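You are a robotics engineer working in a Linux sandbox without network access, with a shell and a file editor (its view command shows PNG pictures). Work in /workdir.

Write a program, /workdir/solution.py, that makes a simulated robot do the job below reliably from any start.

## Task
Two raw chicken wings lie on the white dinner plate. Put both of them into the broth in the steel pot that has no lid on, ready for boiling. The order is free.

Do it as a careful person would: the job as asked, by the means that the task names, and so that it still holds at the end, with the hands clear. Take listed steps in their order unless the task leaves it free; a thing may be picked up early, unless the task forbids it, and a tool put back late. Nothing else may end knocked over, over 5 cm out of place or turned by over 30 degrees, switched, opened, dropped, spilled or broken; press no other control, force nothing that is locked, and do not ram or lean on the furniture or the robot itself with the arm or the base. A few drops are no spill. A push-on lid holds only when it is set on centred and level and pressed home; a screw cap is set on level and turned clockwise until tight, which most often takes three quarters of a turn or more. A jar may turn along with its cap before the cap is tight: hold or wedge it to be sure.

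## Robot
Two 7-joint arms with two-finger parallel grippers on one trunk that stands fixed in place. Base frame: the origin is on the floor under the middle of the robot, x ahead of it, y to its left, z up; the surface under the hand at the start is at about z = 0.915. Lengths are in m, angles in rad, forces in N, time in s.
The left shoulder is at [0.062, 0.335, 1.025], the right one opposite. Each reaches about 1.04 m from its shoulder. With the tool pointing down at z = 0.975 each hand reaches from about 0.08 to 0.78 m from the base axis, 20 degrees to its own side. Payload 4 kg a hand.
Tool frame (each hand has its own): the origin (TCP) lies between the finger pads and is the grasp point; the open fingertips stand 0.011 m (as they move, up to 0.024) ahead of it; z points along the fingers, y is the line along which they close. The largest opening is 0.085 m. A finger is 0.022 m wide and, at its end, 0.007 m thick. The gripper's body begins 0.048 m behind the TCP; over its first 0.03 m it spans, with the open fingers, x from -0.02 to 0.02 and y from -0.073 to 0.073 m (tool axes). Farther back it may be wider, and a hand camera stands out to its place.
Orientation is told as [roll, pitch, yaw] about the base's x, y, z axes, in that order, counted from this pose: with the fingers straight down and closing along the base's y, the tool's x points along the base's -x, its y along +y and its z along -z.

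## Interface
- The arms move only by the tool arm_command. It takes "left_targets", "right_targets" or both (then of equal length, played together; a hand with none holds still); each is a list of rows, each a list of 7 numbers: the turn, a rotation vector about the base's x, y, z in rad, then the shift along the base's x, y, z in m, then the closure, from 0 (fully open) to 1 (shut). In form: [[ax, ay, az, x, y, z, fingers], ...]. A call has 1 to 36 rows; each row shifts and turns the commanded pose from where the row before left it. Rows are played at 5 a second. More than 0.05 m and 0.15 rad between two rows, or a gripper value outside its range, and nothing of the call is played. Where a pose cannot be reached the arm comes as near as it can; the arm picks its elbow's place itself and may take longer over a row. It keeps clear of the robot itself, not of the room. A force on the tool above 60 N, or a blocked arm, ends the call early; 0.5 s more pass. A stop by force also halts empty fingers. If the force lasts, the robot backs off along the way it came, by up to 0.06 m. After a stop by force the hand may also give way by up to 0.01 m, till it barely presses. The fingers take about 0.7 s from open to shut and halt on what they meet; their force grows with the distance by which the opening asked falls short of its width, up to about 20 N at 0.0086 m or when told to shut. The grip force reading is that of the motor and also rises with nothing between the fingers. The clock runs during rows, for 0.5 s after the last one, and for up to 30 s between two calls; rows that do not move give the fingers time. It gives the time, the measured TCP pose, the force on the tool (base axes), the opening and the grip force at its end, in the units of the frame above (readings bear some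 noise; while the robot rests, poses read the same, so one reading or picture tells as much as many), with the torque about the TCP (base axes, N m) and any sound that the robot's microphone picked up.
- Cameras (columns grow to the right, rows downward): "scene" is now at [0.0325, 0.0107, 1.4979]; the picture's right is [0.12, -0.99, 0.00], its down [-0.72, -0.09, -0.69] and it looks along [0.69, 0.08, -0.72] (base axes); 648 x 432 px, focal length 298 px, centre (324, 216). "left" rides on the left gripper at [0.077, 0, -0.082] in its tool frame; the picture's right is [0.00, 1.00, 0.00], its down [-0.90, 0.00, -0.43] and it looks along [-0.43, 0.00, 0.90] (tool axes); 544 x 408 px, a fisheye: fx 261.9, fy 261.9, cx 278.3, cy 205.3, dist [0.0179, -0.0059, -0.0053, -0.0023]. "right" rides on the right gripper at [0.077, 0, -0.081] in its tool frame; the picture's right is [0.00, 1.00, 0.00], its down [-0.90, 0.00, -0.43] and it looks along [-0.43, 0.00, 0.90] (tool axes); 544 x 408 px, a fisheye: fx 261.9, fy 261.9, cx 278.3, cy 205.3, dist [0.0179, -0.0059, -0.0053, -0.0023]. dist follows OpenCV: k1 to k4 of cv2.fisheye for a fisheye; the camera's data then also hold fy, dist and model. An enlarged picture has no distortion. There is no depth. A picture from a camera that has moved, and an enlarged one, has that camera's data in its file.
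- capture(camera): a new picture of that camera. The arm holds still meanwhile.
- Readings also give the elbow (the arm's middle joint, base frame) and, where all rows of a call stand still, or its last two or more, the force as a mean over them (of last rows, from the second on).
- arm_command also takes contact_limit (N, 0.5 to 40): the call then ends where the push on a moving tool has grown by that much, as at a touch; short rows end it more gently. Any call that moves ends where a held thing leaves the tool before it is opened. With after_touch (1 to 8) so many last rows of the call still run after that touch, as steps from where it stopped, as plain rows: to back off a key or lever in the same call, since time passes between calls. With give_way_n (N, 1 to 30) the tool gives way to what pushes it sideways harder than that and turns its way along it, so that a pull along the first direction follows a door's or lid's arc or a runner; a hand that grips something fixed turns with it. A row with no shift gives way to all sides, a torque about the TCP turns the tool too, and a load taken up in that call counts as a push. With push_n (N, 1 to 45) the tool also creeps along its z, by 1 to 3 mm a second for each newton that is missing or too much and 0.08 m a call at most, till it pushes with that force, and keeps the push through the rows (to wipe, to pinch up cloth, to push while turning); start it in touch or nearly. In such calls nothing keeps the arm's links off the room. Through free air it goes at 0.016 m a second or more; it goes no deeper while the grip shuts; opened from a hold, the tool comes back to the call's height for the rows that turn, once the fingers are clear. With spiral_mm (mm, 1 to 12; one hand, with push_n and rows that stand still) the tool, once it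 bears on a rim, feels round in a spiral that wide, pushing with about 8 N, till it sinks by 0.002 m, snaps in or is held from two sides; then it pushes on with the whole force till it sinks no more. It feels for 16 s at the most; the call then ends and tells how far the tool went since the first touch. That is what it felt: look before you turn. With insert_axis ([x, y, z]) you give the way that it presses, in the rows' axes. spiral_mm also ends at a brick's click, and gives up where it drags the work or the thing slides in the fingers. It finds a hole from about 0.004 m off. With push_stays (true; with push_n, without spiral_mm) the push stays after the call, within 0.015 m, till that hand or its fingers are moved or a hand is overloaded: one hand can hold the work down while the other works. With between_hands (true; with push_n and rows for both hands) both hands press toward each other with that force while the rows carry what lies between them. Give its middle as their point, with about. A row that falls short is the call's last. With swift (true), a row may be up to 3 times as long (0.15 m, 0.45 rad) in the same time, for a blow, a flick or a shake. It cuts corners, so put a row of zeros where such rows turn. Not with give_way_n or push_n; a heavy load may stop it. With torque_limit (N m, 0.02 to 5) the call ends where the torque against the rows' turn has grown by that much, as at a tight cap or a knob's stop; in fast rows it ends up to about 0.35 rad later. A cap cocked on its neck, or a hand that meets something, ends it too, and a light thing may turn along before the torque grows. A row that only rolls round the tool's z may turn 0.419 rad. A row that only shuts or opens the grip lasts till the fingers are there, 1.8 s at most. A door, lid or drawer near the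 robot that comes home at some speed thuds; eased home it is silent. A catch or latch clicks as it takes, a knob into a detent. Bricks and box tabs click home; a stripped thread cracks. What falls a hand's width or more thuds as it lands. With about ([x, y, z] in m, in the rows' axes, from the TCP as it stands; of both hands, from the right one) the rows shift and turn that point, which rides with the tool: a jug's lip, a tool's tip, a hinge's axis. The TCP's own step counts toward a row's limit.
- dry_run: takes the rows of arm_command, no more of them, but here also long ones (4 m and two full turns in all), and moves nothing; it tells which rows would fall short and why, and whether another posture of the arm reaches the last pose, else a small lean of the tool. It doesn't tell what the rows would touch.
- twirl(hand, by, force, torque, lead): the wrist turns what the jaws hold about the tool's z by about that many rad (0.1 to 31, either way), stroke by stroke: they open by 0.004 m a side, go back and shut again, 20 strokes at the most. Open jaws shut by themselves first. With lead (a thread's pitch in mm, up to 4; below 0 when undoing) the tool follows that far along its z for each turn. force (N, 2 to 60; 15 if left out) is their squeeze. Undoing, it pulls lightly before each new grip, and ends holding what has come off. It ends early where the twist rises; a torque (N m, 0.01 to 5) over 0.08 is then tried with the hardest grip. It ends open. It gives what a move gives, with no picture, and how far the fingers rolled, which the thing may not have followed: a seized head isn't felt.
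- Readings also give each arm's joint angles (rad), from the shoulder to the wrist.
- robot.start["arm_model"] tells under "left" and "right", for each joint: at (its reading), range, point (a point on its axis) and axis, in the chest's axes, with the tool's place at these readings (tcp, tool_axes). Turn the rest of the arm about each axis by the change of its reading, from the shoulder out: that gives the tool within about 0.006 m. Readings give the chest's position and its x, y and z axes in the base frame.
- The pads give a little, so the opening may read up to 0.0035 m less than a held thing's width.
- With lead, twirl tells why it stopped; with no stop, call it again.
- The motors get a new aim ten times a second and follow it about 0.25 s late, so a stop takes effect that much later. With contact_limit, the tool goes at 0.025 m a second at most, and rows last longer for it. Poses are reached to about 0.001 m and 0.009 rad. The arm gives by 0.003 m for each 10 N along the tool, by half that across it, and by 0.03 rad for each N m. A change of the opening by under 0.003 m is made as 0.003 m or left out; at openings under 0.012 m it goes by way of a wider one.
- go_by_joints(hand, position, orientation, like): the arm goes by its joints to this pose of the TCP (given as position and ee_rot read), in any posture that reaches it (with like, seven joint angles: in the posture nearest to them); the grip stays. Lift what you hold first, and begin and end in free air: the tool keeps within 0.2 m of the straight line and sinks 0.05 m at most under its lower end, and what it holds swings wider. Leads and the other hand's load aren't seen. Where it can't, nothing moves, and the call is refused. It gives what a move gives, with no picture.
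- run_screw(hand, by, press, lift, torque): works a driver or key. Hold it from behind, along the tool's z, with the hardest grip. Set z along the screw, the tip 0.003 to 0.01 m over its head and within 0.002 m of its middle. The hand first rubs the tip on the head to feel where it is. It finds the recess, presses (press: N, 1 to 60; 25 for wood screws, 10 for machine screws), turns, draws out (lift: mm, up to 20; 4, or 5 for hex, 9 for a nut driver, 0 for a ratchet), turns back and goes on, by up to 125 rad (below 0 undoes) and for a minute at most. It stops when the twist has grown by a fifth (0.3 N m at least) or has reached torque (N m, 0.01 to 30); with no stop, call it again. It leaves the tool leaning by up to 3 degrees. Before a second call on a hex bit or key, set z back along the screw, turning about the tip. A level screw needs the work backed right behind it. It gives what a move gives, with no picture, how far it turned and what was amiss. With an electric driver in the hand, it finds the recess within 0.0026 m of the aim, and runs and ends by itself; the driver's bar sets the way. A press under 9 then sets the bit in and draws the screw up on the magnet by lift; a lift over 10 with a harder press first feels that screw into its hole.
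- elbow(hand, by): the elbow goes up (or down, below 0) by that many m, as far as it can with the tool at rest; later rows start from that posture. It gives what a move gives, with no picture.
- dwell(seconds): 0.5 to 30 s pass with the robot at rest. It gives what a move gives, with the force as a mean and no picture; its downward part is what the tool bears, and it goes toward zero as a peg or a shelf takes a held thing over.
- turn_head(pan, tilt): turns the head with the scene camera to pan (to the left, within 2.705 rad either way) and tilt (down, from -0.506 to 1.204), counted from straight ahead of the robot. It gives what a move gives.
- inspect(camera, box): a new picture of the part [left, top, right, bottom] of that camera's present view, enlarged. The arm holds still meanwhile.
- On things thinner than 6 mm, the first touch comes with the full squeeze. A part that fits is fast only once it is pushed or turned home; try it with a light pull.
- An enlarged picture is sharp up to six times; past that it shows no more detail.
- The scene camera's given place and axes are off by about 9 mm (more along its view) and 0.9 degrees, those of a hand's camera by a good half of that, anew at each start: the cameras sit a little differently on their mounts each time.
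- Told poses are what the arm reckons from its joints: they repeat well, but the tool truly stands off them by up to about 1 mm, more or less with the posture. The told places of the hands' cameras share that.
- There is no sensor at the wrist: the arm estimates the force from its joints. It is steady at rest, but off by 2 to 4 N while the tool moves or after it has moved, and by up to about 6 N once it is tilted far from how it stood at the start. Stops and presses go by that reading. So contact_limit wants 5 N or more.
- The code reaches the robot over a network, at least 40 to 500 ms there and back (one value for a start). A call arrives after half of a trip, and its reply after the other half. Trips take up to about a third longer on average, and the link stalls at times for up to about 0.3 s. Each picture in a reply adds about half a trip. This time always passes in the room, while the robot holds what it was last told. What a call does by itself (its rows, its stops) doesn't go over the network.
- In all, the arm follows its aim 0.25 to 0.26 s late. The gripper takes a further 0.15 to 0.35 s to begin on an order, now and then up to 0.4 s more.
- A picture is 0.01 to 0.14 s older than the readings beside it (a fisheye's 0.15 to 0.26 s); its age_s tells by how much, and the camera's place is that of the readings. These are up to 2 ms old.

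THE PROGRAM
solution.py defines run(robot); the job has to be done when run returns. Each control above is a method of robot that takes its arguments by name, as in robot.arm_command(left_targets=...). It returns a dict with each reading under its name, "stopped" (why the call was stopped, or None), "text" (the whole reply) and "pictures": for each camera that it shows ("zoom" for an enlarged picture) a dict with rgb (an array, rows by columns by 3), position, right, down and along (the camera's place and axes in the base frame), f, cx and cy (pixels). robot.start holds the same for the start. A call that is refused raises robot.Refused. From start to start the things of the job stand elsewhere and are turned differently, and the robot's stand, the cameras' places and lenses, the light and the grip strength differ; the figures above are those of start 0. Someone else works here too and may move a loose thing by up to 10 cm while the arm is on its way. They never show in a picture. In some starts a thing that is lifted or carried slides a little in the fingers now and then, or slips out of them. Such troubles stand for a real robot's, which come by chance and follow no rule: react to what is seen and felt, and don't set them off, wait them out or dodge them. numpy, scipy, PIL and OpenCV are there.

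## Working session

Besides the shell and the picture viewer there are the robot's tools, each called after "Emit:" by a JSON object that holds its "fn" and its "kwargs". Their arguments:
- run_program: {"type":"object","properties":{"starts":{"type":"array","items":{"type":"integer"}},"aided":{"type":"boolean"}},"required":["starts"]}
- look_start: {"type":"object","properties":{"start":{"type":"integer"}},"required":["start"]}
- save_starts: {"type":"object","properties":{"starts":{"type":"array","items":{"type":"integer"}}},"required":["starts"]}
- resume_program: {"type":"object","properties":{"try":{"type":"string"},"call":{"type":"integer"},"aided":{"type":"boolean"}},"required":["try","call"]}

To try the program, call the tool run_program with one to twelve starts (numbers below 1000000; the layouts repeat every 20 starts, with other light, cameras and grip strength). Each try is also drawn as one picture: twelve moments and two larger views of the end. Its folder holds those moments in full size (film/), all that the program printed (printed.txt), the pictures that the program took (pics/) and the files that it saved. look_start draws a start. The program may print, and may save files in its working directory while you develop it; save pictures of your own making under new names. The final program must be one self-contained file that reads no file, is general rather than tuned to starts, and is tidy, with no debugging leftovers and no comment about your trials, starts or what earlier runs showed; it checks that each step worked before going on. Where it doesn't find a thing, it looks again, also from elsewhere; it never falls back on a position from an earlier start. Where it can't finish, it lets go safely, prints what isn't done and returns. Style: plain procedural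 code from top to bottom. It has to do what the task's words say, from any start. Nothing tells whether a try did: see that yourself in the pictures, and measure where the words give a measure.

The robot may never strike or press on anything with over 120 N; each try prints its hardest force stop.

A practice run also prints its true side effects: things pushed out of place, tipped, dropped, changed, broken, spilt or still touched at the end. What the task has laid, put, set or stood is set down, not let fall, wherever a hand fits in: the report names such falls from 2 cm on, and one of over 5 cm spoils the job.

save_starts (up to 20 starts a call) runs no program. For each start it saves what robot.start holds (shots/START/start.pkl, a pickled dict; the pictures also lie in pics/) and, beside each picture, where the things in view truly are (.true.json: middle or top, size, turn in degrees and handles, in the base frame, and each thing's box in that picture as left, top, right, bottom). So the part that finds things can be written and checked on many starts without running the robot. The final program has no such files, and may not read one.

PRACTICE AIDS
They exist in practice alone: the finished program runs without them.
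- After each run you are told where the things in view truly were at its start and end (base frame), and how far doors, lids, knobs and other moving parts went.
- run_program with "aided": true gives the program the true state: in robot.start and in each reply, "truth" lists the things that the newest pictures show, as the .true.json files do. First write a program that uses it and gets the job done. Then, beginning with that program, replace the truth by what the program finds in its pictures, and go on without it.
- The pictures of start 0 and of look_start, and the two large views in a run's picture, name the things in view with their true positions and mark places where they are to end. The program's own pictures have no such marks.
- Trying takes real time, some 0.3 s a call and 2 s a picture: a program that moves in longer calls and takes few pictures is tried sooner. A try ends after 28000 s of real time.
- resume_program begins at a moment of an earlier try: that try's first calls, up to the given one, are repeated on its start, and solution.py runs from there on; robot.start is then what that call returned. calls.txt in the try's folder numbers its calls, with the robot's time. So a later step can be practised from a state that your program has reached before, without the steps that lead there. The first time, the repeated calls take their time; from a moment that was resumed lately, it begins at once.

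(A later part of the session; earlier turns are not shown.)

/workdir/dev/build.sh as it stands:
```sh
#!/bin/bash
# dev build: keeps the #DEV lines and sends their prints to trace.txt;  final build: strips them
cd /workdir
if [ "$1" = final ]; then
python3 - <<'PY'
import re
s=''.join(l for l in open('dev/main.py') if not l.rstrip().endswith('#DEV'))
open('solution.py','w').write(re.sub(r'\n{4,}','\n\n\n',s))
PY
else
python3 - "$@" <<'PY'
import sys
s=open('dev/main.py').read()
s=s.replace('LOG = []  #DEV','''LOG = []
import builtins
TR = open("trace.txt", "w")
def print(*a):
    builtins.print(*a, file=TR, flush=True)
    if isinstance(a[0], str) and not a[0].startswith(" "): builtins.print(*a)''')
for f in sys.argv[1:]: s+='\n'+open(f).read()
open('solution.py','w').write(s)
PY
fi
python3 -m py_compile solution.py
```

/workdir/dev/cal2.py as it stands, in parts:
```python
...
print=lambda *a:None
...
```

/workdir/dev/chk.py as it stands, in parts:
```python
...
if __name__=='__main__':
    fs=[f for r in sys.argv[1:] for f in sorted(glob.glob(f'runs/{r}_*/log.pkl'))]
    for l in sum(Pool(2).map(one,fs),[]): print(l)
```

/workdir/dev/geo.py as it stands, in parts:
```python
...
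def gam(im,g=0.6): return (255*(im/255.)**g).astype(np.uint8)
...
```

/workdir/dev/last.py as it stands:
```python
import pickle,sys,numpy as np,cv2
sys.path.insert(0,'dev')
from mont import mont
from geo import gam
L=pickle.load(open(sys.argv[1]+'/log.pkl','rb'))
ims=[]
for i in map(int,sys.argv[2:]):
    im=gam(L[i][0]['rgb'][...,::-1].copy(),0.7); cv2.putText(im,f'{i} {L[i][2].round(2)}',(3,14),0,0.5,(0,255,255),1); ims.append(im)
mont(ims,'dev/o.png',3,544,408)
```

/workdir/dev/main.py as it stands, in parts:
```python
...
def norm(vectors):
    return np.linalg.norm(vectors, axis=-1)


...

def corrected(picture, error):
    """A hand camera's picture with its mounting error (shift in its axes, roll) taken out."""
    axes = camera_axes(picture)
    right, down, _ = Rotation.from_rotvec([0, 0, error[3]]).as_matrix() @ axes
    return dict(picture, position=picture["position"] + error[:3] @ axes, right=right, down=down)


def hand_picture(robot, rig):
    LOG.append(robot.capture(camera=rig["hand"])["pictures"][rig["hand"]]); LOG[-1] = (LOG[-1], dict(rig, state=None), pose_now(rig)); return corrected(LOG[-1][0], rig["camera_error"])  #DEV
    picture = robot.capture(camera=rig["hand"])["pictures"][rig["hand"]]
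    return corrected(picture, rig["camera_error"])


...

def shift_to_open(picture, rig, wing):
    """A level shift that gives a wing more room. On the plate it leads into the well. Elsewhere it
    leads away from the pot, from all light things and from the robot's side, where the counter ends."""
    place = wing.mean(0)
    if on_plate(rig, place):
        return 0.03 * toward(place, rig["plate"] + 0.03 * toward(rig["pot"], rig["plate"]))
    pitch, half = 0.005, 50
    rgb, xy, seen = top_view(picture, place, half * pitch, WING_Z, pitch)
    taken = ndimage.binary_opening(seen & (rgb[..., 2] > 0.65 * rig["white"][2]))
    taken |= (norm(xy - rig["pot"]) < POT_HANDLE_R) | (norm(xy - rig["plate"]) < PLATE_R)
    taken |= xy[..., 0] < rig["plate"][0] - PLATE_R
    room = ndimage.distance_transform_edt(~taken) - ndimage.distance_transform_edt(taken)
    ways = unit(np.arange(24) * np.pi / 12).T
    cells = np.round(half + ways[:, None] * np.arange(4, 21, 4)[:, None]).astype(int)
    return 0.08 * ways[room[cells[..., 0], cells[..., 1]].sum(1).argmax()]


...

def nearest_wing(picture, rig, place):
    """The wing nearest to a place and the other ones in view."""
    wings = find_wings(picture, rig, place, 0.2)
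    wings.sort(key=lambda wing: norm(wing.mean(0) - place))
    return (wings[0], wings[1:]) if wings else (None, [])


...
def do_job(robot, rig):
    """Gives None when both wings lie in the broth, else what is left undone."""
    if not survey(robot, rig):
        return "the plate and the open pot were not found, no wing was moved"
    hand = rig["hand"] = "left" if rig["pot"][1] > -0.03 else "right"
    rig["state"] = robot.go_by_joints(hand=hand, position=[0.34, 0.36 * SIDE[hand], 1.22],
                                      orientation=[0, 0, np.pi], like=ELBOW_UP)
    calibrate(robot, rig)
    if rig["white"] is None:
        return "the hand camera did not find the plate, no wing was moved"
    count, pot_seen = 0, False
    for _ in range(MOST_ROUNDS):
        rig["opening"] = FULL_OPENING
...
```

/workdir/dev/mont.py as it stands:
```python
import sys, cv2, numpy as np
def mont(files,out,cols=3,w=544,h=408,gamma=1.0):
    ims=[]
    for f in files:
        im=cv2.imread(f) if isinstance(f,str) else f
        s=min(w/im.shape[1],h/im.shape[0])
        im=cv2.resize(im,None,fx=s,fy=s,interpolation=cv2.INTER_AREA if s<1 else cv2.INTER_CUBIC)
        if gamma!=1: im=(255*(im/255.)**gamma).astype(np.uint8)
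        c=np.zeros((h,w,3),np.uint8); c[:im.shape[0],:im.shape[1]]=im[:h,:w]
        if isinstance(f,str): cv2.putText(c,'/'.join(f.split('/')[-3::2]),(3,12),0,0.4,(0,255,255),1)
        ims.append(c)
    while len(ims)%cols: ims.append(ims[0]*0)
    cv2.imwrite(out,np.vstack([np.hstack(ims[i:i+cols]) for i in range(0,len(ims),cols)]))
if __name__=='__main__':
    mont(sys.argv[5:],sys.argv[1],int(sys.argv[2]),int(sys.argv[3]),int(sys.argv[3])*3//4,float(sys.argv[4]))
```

View /workdir/runs/023_start203/film.png

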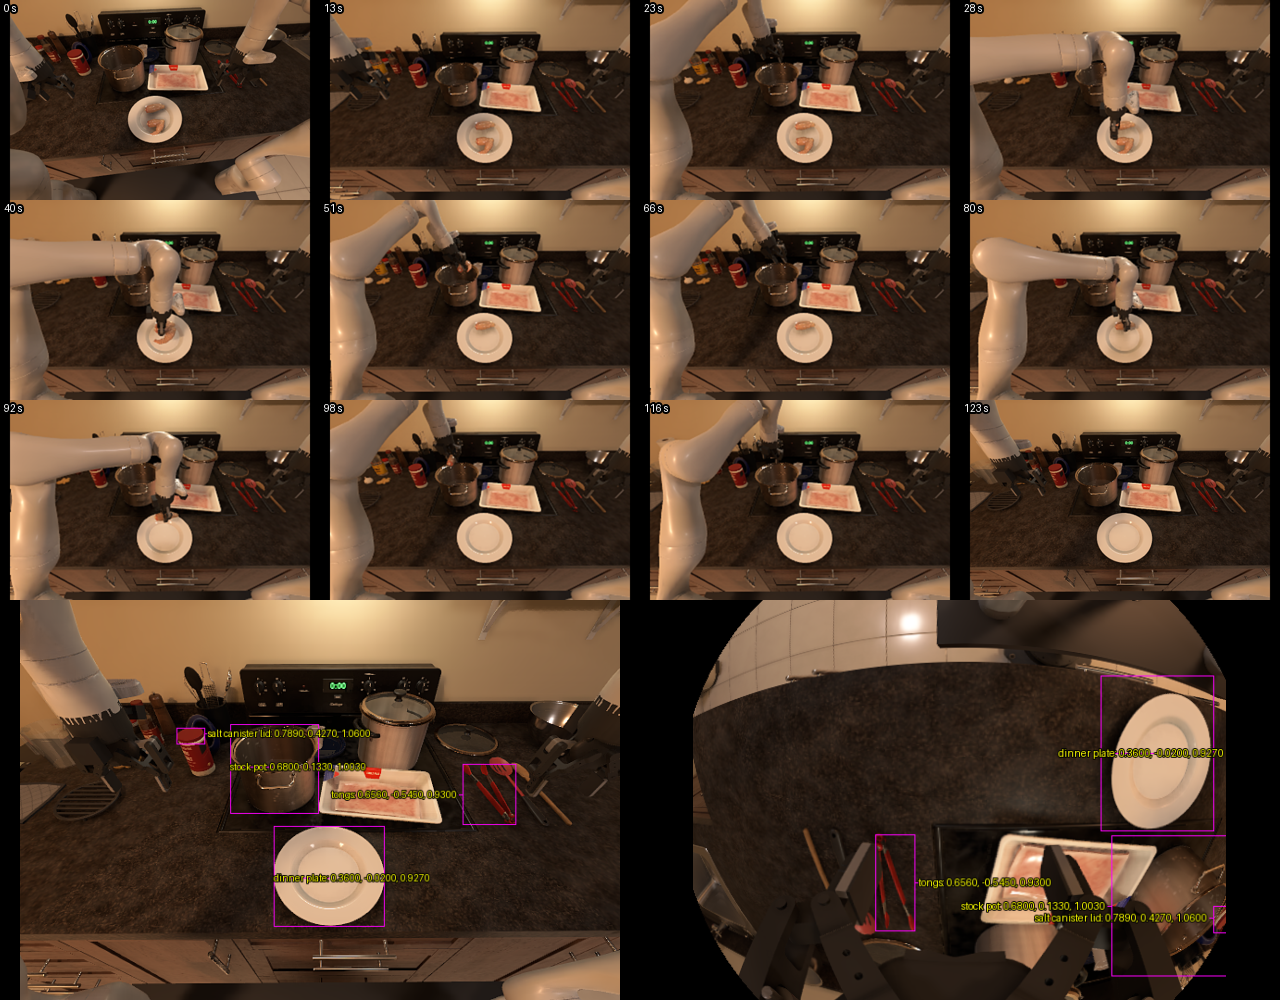

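```bash
cd /workdir && cat > dev/endpots.py <<'EOF'
import sys,glob,cv2,numpy as np
sys.path.insert(0,'dev')
from mont import mont
from geo import gam
ims=[]
for d in sorted(glob.glob(f'runs/{sys.argv[1]}_start*'),key=lambda d:int(d.split('start')[1])):
    f=sorted(glob.glob(d+'/pics/*_left.png'))[-2]
    im=gam(cv2.imread(f),0.6)[60:340,130:430].copy()
    cv2.putText(im,d[5:],(3,14),0,0.5,(0,255,255),1); ims.append(im)
mont(ims,'dev/o.png',4,360,336)
EOF
python3 dev/endpots.py 023
```

```text
(no output)
```

View /workdir/dev/o.png

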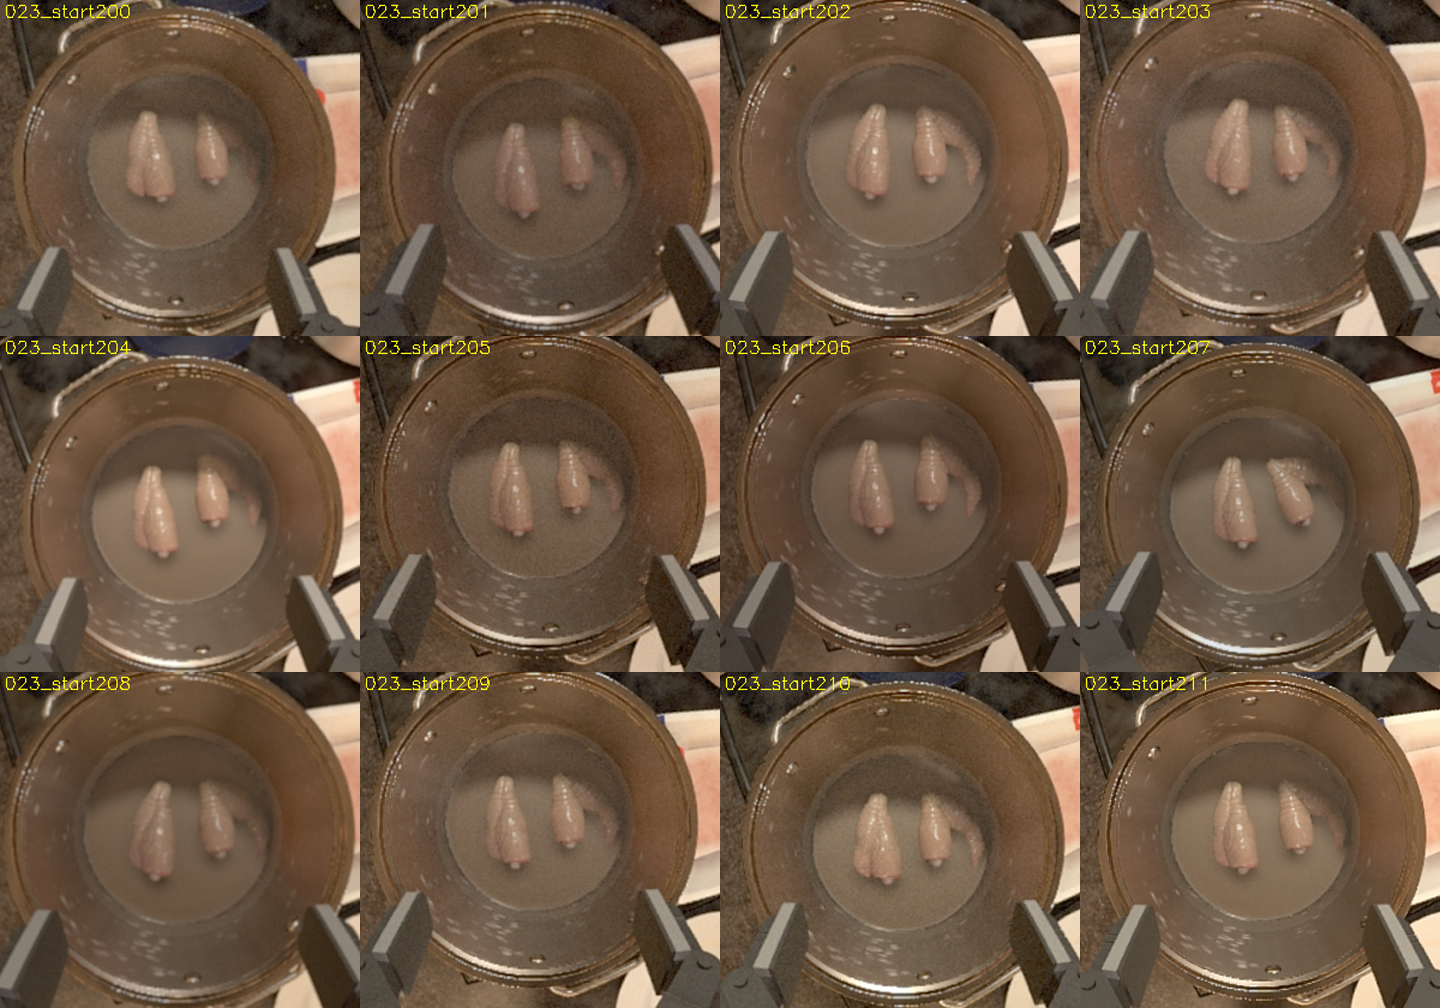

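```bash
cd /workdir && cp solution.py dev/final_v1.py && cp dev/main.py dev/main_v3.py && dev/build.sh && sed -i 's/rig\["pot"\]\[1\] > -0.03 else/rig["pot"][1] > 0.5 else/' solution.py && grep -n '> 0.5 else' solution.py; grep -n "slide\|TEST\|blob" runs/022_start101/trace.txt | cut -c1-160 | head -40
```

```text
765:    hand = rig["hand"] = "left" if rig["pot"][1] > 0.5 else "right"
12:   blob [ 0.311 -0.121] 44 True True True [-0.16, 0.23, 0.18]
13:   blob [ 0.414 -0.117] 42 True True True [-0.14, 0.18, 0.14]
17:   blob [ 0.31  -0.121] 44 True True True [-0.2, 0.24, 0.2]
18:   blob [ 0.413 -0.119] 42 True True True [-0.17, 0.19, 0.15]
22:   blob [ 0.311 -0.12 ] 45 True True True [-0.22, 0.24, 0.19]
23:   blob [ 0.413 -0.118] 43 True True True [-0.23, 0.18, 0.13]
30:TEST drop at 0.57 [ 0.51  -0.014  1.2  ]
38:   blob [ 0.415 -0.117] 42 True True True [-0.13, 0.18, 0.15]
39:   blob [ 0.533 -0.055] 34 True True True [-0.25, 0.26, 0.23]
43:   blob [ 0.414 -0.116] 44 True True True [-0.15, 0.19, 0.15]
44:   blob [ 0.542 -0.056] 42 True True True [-0.26, 0.26, 0.23]
48:   blob [ 0.413 -0.114] 45 True True True [-0.17, 0.19, 0.15]
49:   blob [ 0.542 -0.059] 42 True True True [-0.25, 0.25, 0.23]
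73:   blob [ 0.533 -0.055] 34 True True True [-0.26, 0.27, 0.23]
76:   blob [ 0.542 -0.059] 37 True True True [-0.49, 0.25, 0.2]
80:   blob [ 0.538 -0.057] 40 True True True [-0.3, 0.26, 0.24]
90:   blob [ 0.531 -0.057] 37 True True True [-0.25, 0.26, 0.23]
93:   blob [ 0.541 -0.061] 41 True True True [-0.38, 0.24, 0.19]
94:   slide [ 0.541 -0.061] [-0.021 -0.077]
102:   blob [ 0.529 -0.09 ] 39 True True True [-0.19, 0.22, 0.19]
105:   blob [ 0.53  -0.094] 35 True True True [-0.4, 0.22, 0.15]
106:   slide [ 0.53  -0.094] [-0.   -0.08]
114:   blob [ 0.514 -0.15 ] 19 True True True [-0.14, 0.22, 0.17]
117:   blob [ 0.528 -0.17 ] 40 True True True [-0.31, 0.21, 0.13]
118:   slide [ 0.528 -0.17 ] [-0.04  -0.069]
127:   blob [0.289 0.113] 21 False True False [-0.51, 0.13, 0.12]
128:   blob [ 0.508 -0.218] 46 True True True [-0.16, 0.22, 0.16]
129:   blob [ 0.619 -0.218] 36 False True False [0.06, 0.25, 0.07]
133:   blob [ 0.509 -0.22 ] 44 True True True [-0.06, 0.22, 0.16]
134:   blob [ 0.617 -0.302] 61 False True False [0.11, 0.27, 0.06]
135:   slide [ 0.509 -0.22 ] [0.021 0.077]
143:   blob [ 0.523 -0.141] 36 True True True [-0.14, 0.22, 0.16]
146:   blob [ 0.526 -0.149] 41 True True True [-0.36, 0.21, 0.13]
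147:   slide [ 0.526 -0.149] [-0.021 -0.077]
156:   blob [0.299 0.106] 36 False True False [-0.52, 0.13, 0.11]
157:   blob [ 0.522 -0.204] 39 False True True [-0.18, 0.22, 0.16]
158:   blob [ 0.619 -0.219] 37 False True False [0.1, 0.25, 0.07]
161:   blob [ 0.519 -0.206] 34 False True True [-0.27, 0.21, 0.16]
162:   blob [ 0.691 -0.318] 328 False False False [-0.04, 0.23, 0.07]
169:   blob [0.291 0.112] 24 False True False [-0.49, 0.13, 0.11]
```

Emit:
{"fn": "run_program", "kwargs": {"starts": [1,4]}}

```text
start 1: the program ran to its end; ended at 124 s after 65 calls; force stops 0; side effects: none; picture: runs/024_start1/film.png
truly, at the start (base frame, m): chicken wing middle [0.414, -0.12, 0.938]; stock pot middle [0.68, 0.033, 1.003], turned -90.0 degrees; chicken wing middle [0.317, -0.122, 0.936]; dinner plate middle [0.36, -0.12, 0.927], turned -90.0 degrees; salt canister lid middle [0.789, 0.327, 1.06], turned -28.0 degrees; trivet middle [0.62, 0.64, 0.924], turned -90.0 degrees; red salt canister middle [0.789, 0.327, 0.989], turned -28.0 degrees
truly, at the end (base frame, m): chicken wing middle [0.662, 0.058, 0.938]; stock pot middle [0.68, 0.033, 1.003], turned -90.0 degrees; chicken wing middle [0.724, 0.005, 0.935]; dinner plate middle [0.36, -0.12, 0.927], turned -90.0 degrees; foam meat tray middle [0.623, -0.281, 0.938], turned -97.0 degrees; soaked meat pad middle [0.622, -0.283, 0.922], its own corners [[0.566, -0.141, 0.921], [0.529, -0.397, 0.921], [0.669, -0.42, 0.928], [0.708, -0.168, 0.925]], 100% lying open; top pantry drawers pan drawer middle [0.447, -0.18, 0.782], slid to 0.0 (shut 0.0, open 0.475)
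truly, parts that move: top pantry drawers pan drawer slides from 0 (shut) to 475 (open) mm: 0 at the start, 0 to 0 on the way, 0 at the end; left rear knob turns from 180 (shut) to 0 (open) degrees: 180 at the start, 180 to 180 on the way, 180 at the end; left front knob turns from 180 (shut) to 0 (open) degrees: 180 at the start, 180 to 180 on the way, 180 at the end; timer start button slides from 0 (shut) to 4 (open) mm: -0 at the start, -0 to -0 on the way, -0 at the end; middle pantry drawers pan drawer slides from 0 (shut) to 475 (open) mm: 0 at the start, 0 to 0 on the way, 0 at the end
Both wings lie in the broth.

start 4: the program ran to its end; ended at 126 s after 62 calls; force stops 0; side effects: none; picture: runs/024_start4/film.png
truly, at the start (base frame, m): chicken wing middle [0.414, -0.12, 0.938]; stock pot middle [0.68, 0.033, 1.003], turned -90.0 degrees; chicken wing middle [0.317, -0.122, 0.936]; salt canister lid middle [0.789, 0.327, 1.06], turned -28.0 degrees; red salt canister middle [0.789, 0.327, 0.989], turned -28.0 degrees; dinner plate middle [0.36, -0.12, 0.927], turned -90.0 degrees; trivet middle [0.62, 0.64, 0.924], turned -90.0 degrees; blue ceramic salt pig middle [0.895, 0.341, 0.996], turned -90.0 degrees
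truly, at the end (base frame, m): chicken wing middle [0.665, 0.056, 0.938]; stock pot middle [0.68, 0.033, 1.003], turned -90.0 degrees; chicken wing middle [0.728, 0.009, 0.935]; dinner plate middle [0.36, -0.12, 0.927], turned -90.0 degrees; foam meat tray middle [0.623, -0.281, 0.938], turned -97.0 degrees; soaked meat pad middle [0.622, -0.283, 0.922], its own corners [[0.566, -0.141, 0.921], [0.529, -0.397, 0.921], [0.669, -0.42, 0.928], [0.708, -0.168, 0.925]], 100% lying open; top pantry drawers pan drawer middle [0.447, -0.18, 0.782], slid to 0.0 (shut 0.0, open 0.475)
truly, parts that move: top pantry drawers pan drawer slides from 0 (shut) to 475 (open) mm: 0 at the start, 0 to 0 on the way, 0 at the end; left rear knob turns from 180 (shut) to 0 (open) degrees: 180 at the start, 180 to 180 on the way, 180 at the end; left front knob turns from 180 (shut) to 0 (open) degrees: 180 at the start, 180 to 180 on the way, 180 at the end; timer start button slides from 0 (shut) to 4 (open) mm: -0 at the start, -0 to -0 on the way, -0 at the end; middle pantry drawers pan drawer slides from 0 (shut) to 475 (open) mm: 0 at the start, 0 to 0 on the way, 0 at the end
Both wings lie in the broth.
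```

```bash
cd /workdir && cat > dev/shifts.py <<'EOF'
import pickle,sys,glob,numpy as np,re,builtins
src=open('dev/main.py').read()
def load(s):
    g={'print':lambda *a:None}; exec(s,g); return g
A=load(src)
B=load(src.replace('pitch, half = 0.005, 50','pitch, half = 0.005, 70').replace('np.arange(4, 21, 4)','np.arange(4, 41, 4)'))
for d in sorted(glob.glob('runs/02[02]_start*')):
    try: L=pickle.load(open(d+'/log.pkl','rb'))
    except Exception: continue
    T=open(d+'/trace.txt').read()
    sl=[np.array([float(v) for v in m.split()]) for m in re.findall(r'   slide \[(.*?)\]',T)]
    if not sl: continue
    for i,(p,rig,pose) in enumerate(L):
        if rig['white'] is None or pose[2]>1.11 or not sl: continue
        pic=A['corrected'](p,rig['camera_error'])
        w,_=A['nearest_wing'](pic,rig,sl[0])
        if w is not None and np.linalg.norm(w.mean(0)-sl[0])<0.002:
            sl.pop(0)
            print(d[5:],i,'wing rel plate',(w.mean(0)-rig['plate']).round(3),'old',A['shift_to_open'](pic,rig,w).round(3),'new',B['shift_to_open'](pic,rig,w).round(3))
EOF
python3 dev/shifts.py; python3 dev/summ.py 022 | grep 107 | cut -c1-1800
```

```text
020_start102 15 wing rel plate [0.14  0.086] old [-0.04   0.069] new [-0.04   0.069]
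020_start104 14 wing rel plate [0.052 0.067] old [-0.021 -0.021] new [-0.021 -0.021]
020_start104 16 wing rel plate [0.049 0.081] old [-0.019 -0.023] new [-0.019 -0.023]
020_start104 18 wing rel plate [0.024 0.099] old [-0.013 -0.027] new [-0.013 -0.027]
020_start104 20 wing rel plate [0.045 0.08 ] old [-0.021 -0.022] new [-0.021 -0.022]
020_start104 22 wing rel plate [0.065 0.059] old [-0.027 -0.014] new [-0.027 -0.014]
020_start105 16 wing rel plate [0.164 0.183] old [-0.077  0.021] new [-0.057  0.057]
020_start106 14 wing rel plate [0.169 0.088] old [-0.057  0.057] new [-0.057  0.057]
020_start106 20 wing rel plate [0.073 0.142] old [0.   0.08] new [-0.021  0.077]
020_start106 22 wing rel plate [0.063 0.148] old [0.   0.08] new [-0.021  0.077]
020_start106 24 wing rel plate [0.049 0.172] old [0.   0.08] new [0.   0.08]
020_start107 18 wing rel plate [0.121 0.054] old [-0.027 -0.012] new [-0.027 -0.012]
020_start107 20 wing rel plate [0.096 0.114] old [-0.021  0.077] new [-0.021  0.077]
020_start107 22 wing rel plate [0.04 0.17] old [0.   0.08] new [0.   0.08]
020_start108 21 wing rel plate [0.152 0.059] old [-0.04   0.069] new [-0.04   0.069]
020_start108 23 wing rel plate [0.135 0.104] old [-0.04   0.069] new [-0.04   0.069]
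022_start101 17 wing rel plate [0.18  0.059] old [-0.021 -0.077] new [-0.057  0.057]
022_start101 19 wing rel plate [0.169 0.026] old [-0.   -0.08] new [-0.04   0.069]
022_start101 21 wing rel plate [ 0.167 -0.05 ] old [-0.04  -0.069] new [-0.04  -0.069]
022_start101 24 wing rel plate [ 0.148 -0.1  ] old [0.021 0.077] new [-0.057 -0.057]
022_start101 26 wing rel plate [ 0.165 -0.029] old [-0.021 -0.077] new [-0.04  -0.069]
022_start102 32 wing rel plate [0.171 0.084] old [-0.057  0.057] new [-0.04   0.069]
022_start102 34 wing rel plate [0.159 0.149] old [-0.057  0.057] new [-0.057  0.057]
022_start107 33 wing rel plate [0.164 0.178] old [-0.077  0.021] new [-0.057  0.057]
022_start107 35 wing rel plate [0.163 0.173] old [-0.077  0.021] new [-0.057  0.057]
022_start107 40 wing rel plate [0.164 0.182] old [-0.077  0.021] new [-0.057  0.057]
022_start107 42 wing rel plate [0.165 0.177] old [-0.069  0.04 ] new [-0.057  0.057]
022_start107 47 wing rel plate [0.167 0.182] old [-0.077  0.021] new [-0.057  0.057]
022_start107 49 wing rel plate [0.166 0.177] old [-0.077  0.021] new [-0.057  0.057]
022_start107 443.3 pot[] g(0.325,-0.104)>(0.325,-0.098) TEST drop at 0.35 [ 0.438 -0.047 1.2 ] heard', 'thud')] pot[] g(0.398,-0.142)>(0.397,-0.14) touch0.949 pot[37] g(0.45,-0.087)>(0.453,-0.085) TEST drop at 0.43 [ 0.517 -0.036 1.2 ] heard', 'thud')] pot[38] g(0.489,-0.008)>(0.491,0.006)>(0.484,0.021)>(0.483,0.035)>(0.487,0.051)  slide [0.522 0.06 ] [-0.069 0.04 ]  slide [0.521 0.055] [-0.077 0.021] g(0.484,0.058)  slide [0.524 0.064] [-0.077 0.021]  slide [0.523 0.059] [-0.069 0.04 ] g(0.483,0.06)  slide [0.525 0.064] [-0.077 0.021]  slide [0.524 0.059] [-0.077 0.021] Not done
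```

```bash
cd /workdir && sed -i 's/pitch, half = 0.005, 50/pitch, half = 0.005, 70/; s/np.arange(4, 21, 4)/np.arange(4, 41, 4)/' dev/main.py && python3 dev/last.py runs/022_start107 27 28 33 35 37 38 && awk '/TEST drop at 0.43/{f=1} f' runs/022_start107/trace.txt | grep -v "ring\|False" | cut -c1-190 | sed -n 8,75p
```

```text
145.1 move [ 0.419 -0.049  1.101  2.324  0.331  0.096] [-1.8, 0.9, -0.4] 0.085 0.0853 0.1  
   blob [ 0.525 -0.014] 46 True True True [-0.35, 0.29, 0.24]
   grasp 4.15 [ 0.489 -0.008  0.94   0.     0.4    0.   ] 0.063 0.079
150.5 move [ 0.448 -0.009  1.032  0.001  0.401 -0.006] [-1.7, 0.6, -0.1] 0.079 0.0791 0.1  
151.5 move [ 0.463 -0.009  1.     0.004  0.402 -0.005] [-1.4, -0.1, 0.9] 0.079 0.0791 0.1  
   blob [ 0.52  -0.011] 51 True True True [-0.55, 0.31, 0.23]
155.1 move [ 0.489 -0.008  0.94   0.003  0.401  0.003] [-1.7, -0.1, -1.1] 0.079 0.0791 0.1  
156.5 fingers [ 0.489 -0.008  0.94  -0.005  0.401  0.   ] [-2.2, -0.2, -0.8] 0.0504 0.0505 0.1  
157.9 fingers [ 0.488 -0.008  0.94   0.004  0.401  0.002] [-2.6, -0.7, 0.2] 0.0388 0.0397 0.7  
159.1 fingers [ 0.488 -0.009  0.941  0.004  0.401  0.002] [-3.4, -0.4, 1.4] 0.0277 0.0275 0.2  
160.7 fingers [ 0.488 -0.01   0.942  0.     0.404  0.   ] [-1.3, -1.0, 3.5] 0.0162 0.0167 4.1  
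162.1 fingers [ 0.488 -0.009  0.942 -0.005  0.402 -0.002] [-3.3, -0.5, 3.6] 0.0082 0.0084 13.4  
164.8 fingers [ 0.488 -0.009  0.943 -0.004  0.4    0.   ] [-1.3, 0.2, -0.7] 0.079 0.0797 0.0  
166.3 move [ 0.451 -0.007  1.029 -0.002  0.4    0.001] [-1.5, 1.6, 0.0] 0.079 0.0797 0.0  
170.7 move [ 0.337 -0.083  1.151  2.171  0.001 -0.002] [0.3, -0.3, -0.4] 0.085 0.0853 0.1  
   blob [ 0.523 -0.004] 45 True True True [-0.44, 0.29, 0.23]
172.5 move [ 0.416 -0.03   1.1    2.347  0.338  0.079] [-1.0, -0.5, 0.0] 0.085 0.0853 0.1  
   blob [ 0.525 -0.003] 42 True True True [-0.53, 0.3, 0.24]
   grasp 4.26 [0.491 0.006 0.94  0.    0.4   0.   ] 0.06 0.076
178.5 move [ 0.453  0.006  1.032 -0.004  0.398  0.   ] [-1.8, 0.5, 0.7] 0.076 0.0764 0.1  
179.5 move [0.464 0.006 1.001 0.    0.398 0.002] [-1.6, -0.4, 0.0] 0.076 0.0764 0.0  
   blob [ 0.521 -0.   ] 49 True True True [-0.46, 0.3, 0.22]
183.1 move [ 0.492  0.005  0.94   0.002  0.405 -0.008] [-1.7, -0.3, -0.9] 0.076 0.0764 0.0  
184.5 fingers [ 0.491  0.005  0.941  0.002  0.405 -0.008] [-1.9, -0.4, -0.7] 0.048 0.0483 0.0  
185.7 fingers [ 0.491  0.005  0.941  0.002  0.405 -0.008] [-2.2, 0.2, -0.3] 0.0363 0.0365 0.4  
187.1 fingers [ 0.491  0.005  0.941  0.002  0.405 -0.008] [-2.3, 0.4, 0.5] 0.025 0.0257 0.0  
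188.3 fingers [ 0.491  0.005  0.942  0.01   0.408 -0.004] [-2.4, 0.4, 2.5] 0.0133 0.0149 9.0  
189.1 fingers [ 0.491  0.004  0.942  0.003  0.405 -0.007] [-2.5, 0.4, 2.6] 0.0097 0.0089 20.7  
190.7 fingers [ 0.491  0.004  0.941  0.002  0.405 -0.006] [-1.9, 1.1, -0.5] 0.076 0.0759 0.1  
192.3 move [0.452 0.005 1.033 0.    0.398 0.   ] [-1.5, 0.4, 0.4] 0.076 0.0759 0.1  
196.7 move [ 0.339 -0.084  1.15   2.168 -0.001 -0.004] [-1.1, 1.5, 0.8] 0.085 0.0853 0.1  
   blob [0.523 0.014] 45 True True True [-0.53, 0.3, 0.22]
198.4 move [0.413 0.003 1.101 2.391 0.339 0.043] [-2.0, 0.6, -0.3] 0.085 0.0853 0.1  
   blob [0.522 0.018] 42 True True True [-0.47, 0.3, 0.23]
   grasp 4.29 [0.484 0.021 0.941 0.087 0.398 0.035] 0.057 0.073
204.1 move [0.445 0.016 1.032 0.085 0.397 0.025] [-2.0, 0.5, -0.5] 0.073 0.0732 0.1  
205.1 move [0.458 0.019 1.001 0.084 0.396 0.035] [-3.1, 0.6, -0.5] 0.073 0.0732 0.0  
   blob [0.518 0.02 ] 48 True True True [-0.49, 0.31, 0.24]
208.8 move [0.484 0.02  0.94  0.086 0.396 0.036] [-2.5, 0.5, -0.3] 0.073 0.0732 0.0  
210.0 fingers [0.484 0.02  0.94  0.092 0.396 0.039] [-2.3, 0.1, 0.2] 0.0456 0.0459 0.9  
211.2 fingers [0.484 0.02  0.941 0.092 0.396 0.037] [-2.8, -0.4, 0.6] 0.0347 0.0351 0.5  
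212.4 fingers [0.483 0.02  0.942 0.092 0.396 0.037] [-3.1, -0.6, 1.4] 0.0235 0.0232 0.2  
213.8 fingers [0.483 0.02  0.941 0.092 0.396 0.039] [-3.8, 0.9, 1.8] 0.0119 0.0111 3.6  
215.9 fingers [0.484 0.02  0.94  0.092 0.394 0.038] [-1.2, -0.2, -0.4] 0.073 0.0732 0.0  
217.8 move [0.444 0.018 1.034 0.084 0.4   0.032] [-2.0, 0.4, -0.2] 0.073 0.0732 0.1  
222.0 move [ 0.338 -0.084  1.15   2.164 -0.006 -0.   ] [0.0, 0.2, -0.4] 0.085 0.0853 0.0  
   blob [0.523 0.025] 44 True True True [-0.58, 0.3, 0.23]
223.8 move [0.414 0.019 1.1   2.419 0.344 0.015] [-2.3, 0.0, 1.0] 0.085 0.0853 0.0  
   blob [0.521 0.029] 41 True True True [-0.61, 0.31, 0.24]
   grasp 4.15 [0.483 0.035 0.941 0.087 0.398 0.035] 0.057 0.073
229.5 move [0.444 0.031 1.032 0.084 0.397 0.031] [-2.8, -0.5, -0.3] 0.073 0.0732 0.1  
230.5 move [0.457 0.033 1.    0.086 0.397 0.032] [-2.5, -0.2, 2.2] 0.073 0.0732 0.0  
   blob [0.518 0.031] 47 True True True [-0.64, 0.32, 0.25]
234.0 move [0.484 0.035 0.94  0.086 0.397 0.032] [-2.2, 0.5, 0.7] 0.073 0.0732 0.0  
235.2 fingers [0.483 0.034 0.941 0.085 0.406 0.032] [-1.4, 0.3, 0.5] 0.0456 0.0451 0.2  
236.4 fingers [0.483 0.034 0.941 0.085 0.406 0.032] [-2.5, 0.7, 0.4] 0.0341 0.0343 0.2  
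237.6 fingers [0.483 0.034 0.941 0.086 0.406 0.033] [-2.3, 0.9, 2.4] 0.0226 0.0224 0.5  
239.0 fingers [0.483 0.034 0.942 0.089 0.403 0.035] [-2.8, 0.9, 3.3] 0.0113 0.01 5.5  
240.6 fingers [0.482 0.034 0.94  0.089 0.403 0.036] [-1.7, 0.6, 0.4] 0.073 0.0732 0.2  
242.4 move [0.445 0.032 1.033 0.087 0.396 0.035] [-2.0, -0.1, 0.2] 0.073 0.0732 0.1  
246.7 move [ 0.335 -0.083  1.15   2.159  0.001 -0.002] [-0.1, 0.7, 1.1] 0.085 0.0853 0.0  
   blob [0.522 0.04 ] 43 True True True [-0.64, 0.31, 0.23]
248.6 move [ 0.413  0.045  1.1    2.464  0.352 -0.015] [-2.0, 0.1, 0.2] 0.085 0.0853 0.1  
   blob [0.522 0.045] 40 True True True [-0.67, 0.32, 0.24]
   grasp 4.0 [0.487 0.051 0.94  0.087 0.398 0.035] 0.062 0.078
254.1 move [0.449 0.047 1.032 0.085 0.403 0.038] [-2.6, 1.5, -0.3] 0.078 0.0783 0.0  
255.1 move [0.462 0.048 1.    0.086 0.395 0.029] [-2.4, 0.2, 1.0] 0.078 0.0783 0.1  
   blob [0.519 0.044] 48 True True True [-0.56, 0.32, 0.26]
```

View /workdir/dev/o.png

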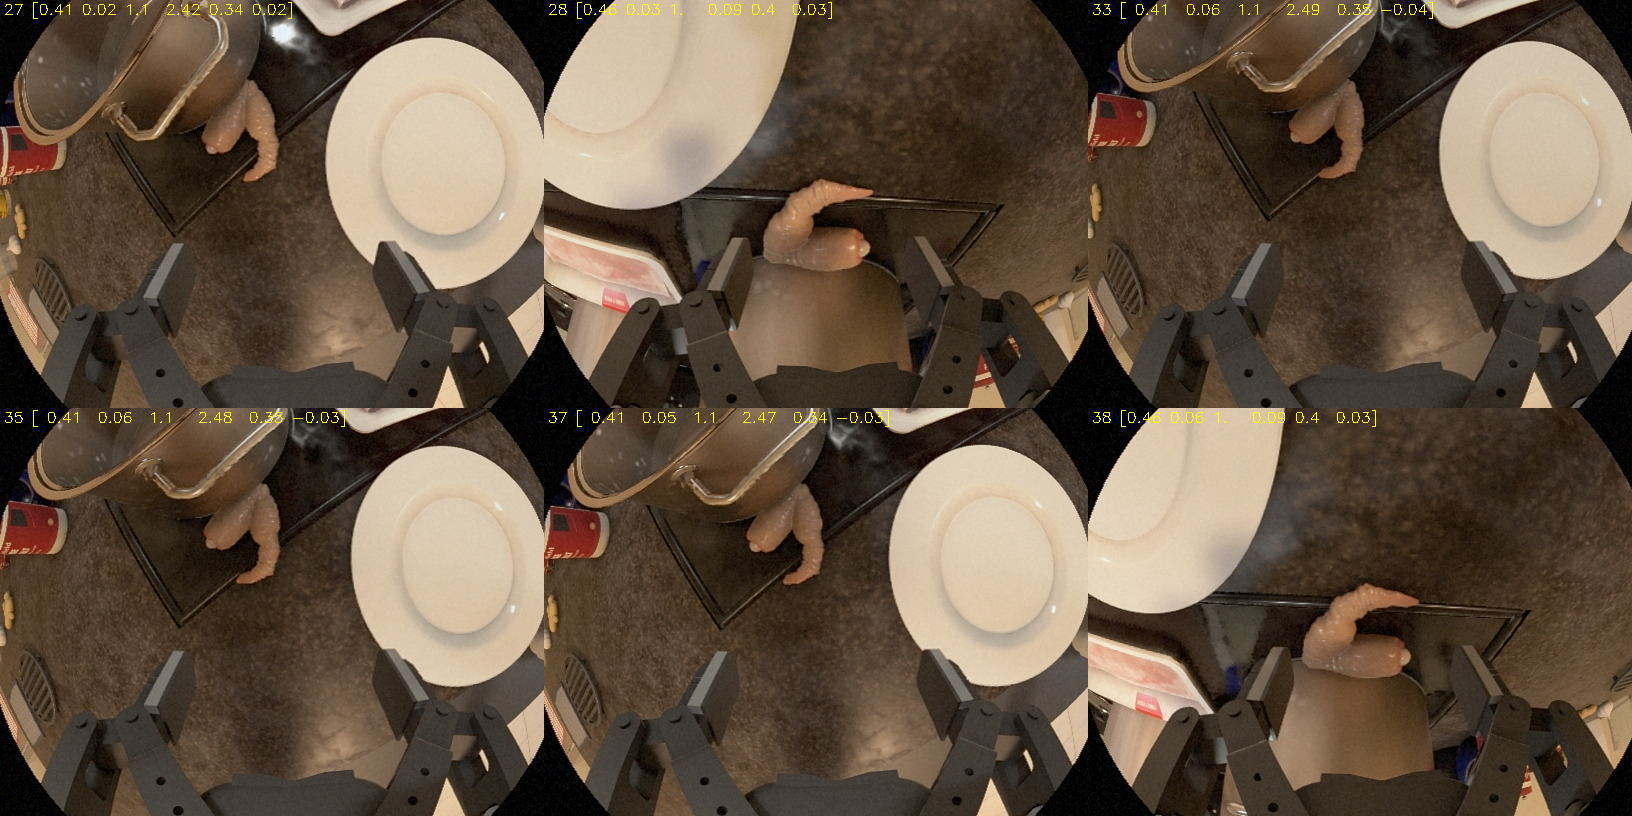

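```bash
cd /workdir && awk '/   slide/{f=1} f' runs/022_start107/trace.txt | grep -v "ring\|False" | cut -c1-230 | sed -n 1,34p; python3 - <<'EOF'
import pickle,numpy as np
src=open('dev/main.py').read()
A={'print':lambda *a:None}; exec(src,A)
L=pickle.load(open('runs/022_start107/log.pkl','rb'))
for i in (33,35):
    p,rig,pose=L[i]
    pic=A['corrected'](p,rig['camera_error'])
    w,_=A['nearest_wing'](pic,rig,np.array([0.52,0.06]))
    s=np.r_[A['shift_to_open'](pic,rig,w),0,0,0,0]
    q=A['plan_press'](rig,w,s)
    print(rig['pot'],w.mean(0),s,q, None if q is None else A['to_base'](q,A['fingertips'](0).mean(0)))
EOF
```

```text
   slide [0.522 0.06 ] [-0.069  0.04 ]
280.3 move [ 0.464  0.074  1.013  2.617  0.884 -0.157] [-4.6, 0.5, -0.2] 0.0 0.0 32.7  
281.5 move [ 0.503  0.066  0.982  2.615  0.881 -0.168] [-3.8, 1.0, -1.2] 0.0 0.0 32.5  
283.7 move [ 0.502  0.066  0.944  2.613  0.893 -0.169] [-4.2, 0.7, 4.1] 0.0 0.0 33.1  
287.7 move [ 0.434  0.105  0.939  2.612  0.893 -0.166] [-1.4, -0.7, 5.1] 0.0 0.0 33.1  
289.4 move [ 0.356  0.12   0.997  2.611  0.886 -0.162] [-3.6, -0.3, -0.1] 0.0 0.0 33.4  
293.6 move [ 0.336 -0.082  1.152  2.164  0.004 -0.003] [-1.5, 1.3, 0.4] 0.085 0.0853 0.5  
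   blob [0.521 0.048] 39 True True True [-0.64, 0.31, 0.24]
296.2 move [ 0.412  0.059  1.098  2.484  0.347 -0.032] [-2.4, 0.2, 0.3] 0.085 0.0853 0.1  
   blob [0.521 0.055] 38 True True True [-0.82, 0.33, 0.24]
   slide [0.521 0.055] [-0.077  0.021]
300.2 move [ 0.46   0.064  1.013  2.601  0.888 -0.126] [-3.4, 0.7, -1.3] 0.0 0.0 32.7  
301.4 move [ 0.5    0.058  0.982  2.602  0.895 -0.122] [-3.0, 0.1, 0.9] 0.0 0.0 33.2  
303.6 move [ 0.5    0.059  0.944  2.604  0.894 -0.123] [-3.5, 0.6, 3.6] 0.0 0.0 33.0  
307.6 move [ 0.424  0.079  0.939  2.604  0.9   -0.124] [-1.8, -1.1, 4.9] 0.0 0.0 32.7  
309.4 move [ 0.344  0.09   0.997  2.6    0.889 -0.124] [-3.8, 1.2, -1.6] 0.0 0.0 32.6  
313.5 move [ 0.336 -0.082  1.151  2.162  0.002  0.001] [-0.7, 2.1, 1.6] 0.085 0.0853 0.1  
   blob [0.521 0.045] 42 True True True [-0.48, 0.31, 0.25]
315.3 move [ 0.411  0.053  1.099  2.473  0.344 -0.029] [-2.5, -0.2, 0.0] 0.085 0.0853 0.1  
   blob [0.521 0.052] 40 True True True [-0.77, 0.33, 0.24]
   grasp 3.07 [0.484 0.058 0.94  0.087 0.398 0.035] 0.06 0.076
320.7 move [0.447 0.055 1.033 0.086 0.401 0.031] [-2.1, 0.1, 0.3] 0.076 0.0764 0.1  
321.7 move [0.459 0.056 1.    0.091 0.397 0.034] [-1.7, 0.5, 1.0] 0.076 0.0764 0.0  
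   blob [0.519 0.052] 48 True True True [-0.69, 0.33, 0.25]
325.1 move [0.485 0.06  0.94  0.084 0.397 0.033] [-2.1, 0.4, 0.3] 0.076 0.0764 0.1  
326.5 fingers [0.485 0.059 0.94  0.082 0.397 0.033] [-2.2, 0.1, 0.3] 0.048 0.0483 0.1  
327.7 fingers [0.485 0.059 0.94  0.082 0.397 0.033] [-2.5, -0.2, 0.3] 0.0364 0.0365 0.2  
328.9 fingers [0.485 0.059 0.941 0.082 0.397 0.033] [-2.4, -0.4, 1.8] 0.0249 0.0251 0.2  
330.5 fingers [0.485 0.059 0.942 0.08  0.395 0.032] [-3.8, 0.8, 3.1] 0.0133 0.0135 5.4  
331.7 fingers [0.484 0.059 0.942 0.082 0.395 0.032] [-3.1, 0.9, 3.3] 0.0065 0.0067 14.0  
333.5 fingers [0.485 0.059 0.94  0.08  0.395 0.032] [-2.4, -0.3, 1.0] 0.076 0.0759 0.1  
335.6 move [0.446 0.055 1.032 0.089 0.395 0.033] [-0.8, -0.2, 0.7] 0.076 0.0759 0.1  
341.2 move [ 0.336 -0.081  1.15   2.166 -0.003  0.001] [-0.8, 0.0, 0.5] 0.085 0.0853 0.1  
   blob [0.523 0.051] 37 True True True [-0.38, 0.3, 0.26]
[0.6805 0.033 ] [0.52217636 0.0600991 ] [-0.05656854  0.05656854  0.          0.          0.          0.        ] [ 0.50282087  0.06387549  0.94191864  2.61315228  0.88671182 -0.15408485] [0.52134315 0.06065685 0.927     ]
[0.6805 0.033 ] [0.5213177  0.05533201] [-0.05656854  0.05656854  0.          0.          0.          0.        ] [ 0.50172864  0.05829019  0.94191864  2.60415377  0.89112719 -0.12606478] [0.52034315 0.05565685 0.927     ]
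```

```bash
cd /workdir && python3 - <<'EOF'
import glob,re,numpy as np
res=[]
for f in sorted(glob.glob('runs/0[12]*_start*/trace.txt')):
    if int(f[5:8])<17: continue
    T=open(f).read().splitlines()
    cur=None
    for l in T:
        if l.startswith('   grasp'):
            if cur and cur['closed']: res.append(cur)
            g=re.findall(r'[-\d.]+',l); cur=dict(f=f[5:-10],m=float(g[0]),closed=False,ok=False,w=g[-2])
        m=re.match(r'([\d.]+) (move|fingers) \[(.*?)\] \[(.*?)\] ([\d.]+) ([\d.]+) ([-\d.]+)(.*)',l)
        if m and cur:
            t,k,p,fo,ask,o,g,rest=m.groups(); z=float(p.split()[2])
            if k=='fingers' and z<0.97: cur['closed']=True
            if cur['closed'] and z>1.0 and float(o)>0.012 and float(g)>2.5: cur['ok']=True
    if cur and cur['closed']: res.append(cur)
for lo,hi in [(0,4),(4,5),(5,6),(6,7),(7,8),(8,9),(9,12)]:
    r=[c for c in res if lo<=c['m']<hi]; print(lo,hi,len(r),sum(c['ok'] for c in r))
print([(c['f'],c['m'],c['ok']) for c in res if c['m']<7])
EOF
```

```text
0 4 2 0
4 5 5 0
5 6 2 1
6 7 2 0
7 8 3 3
8 9 11 10
9 12 65 63
[('022_start101', 5.99, False), ('022_start102', 6.97, False), ('022_start102', 6.87, False), ('022_start106', 5.16, True), ('022_start107', 4.15, False), ('022_start107', 4.26, False), ('022_start107', 4.29, False), ('022_start107', 4.15, False), ('022_start107', 4.0, False), ('022_start107', 3.07, False), ('022_start107', 2.11, False)]
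```

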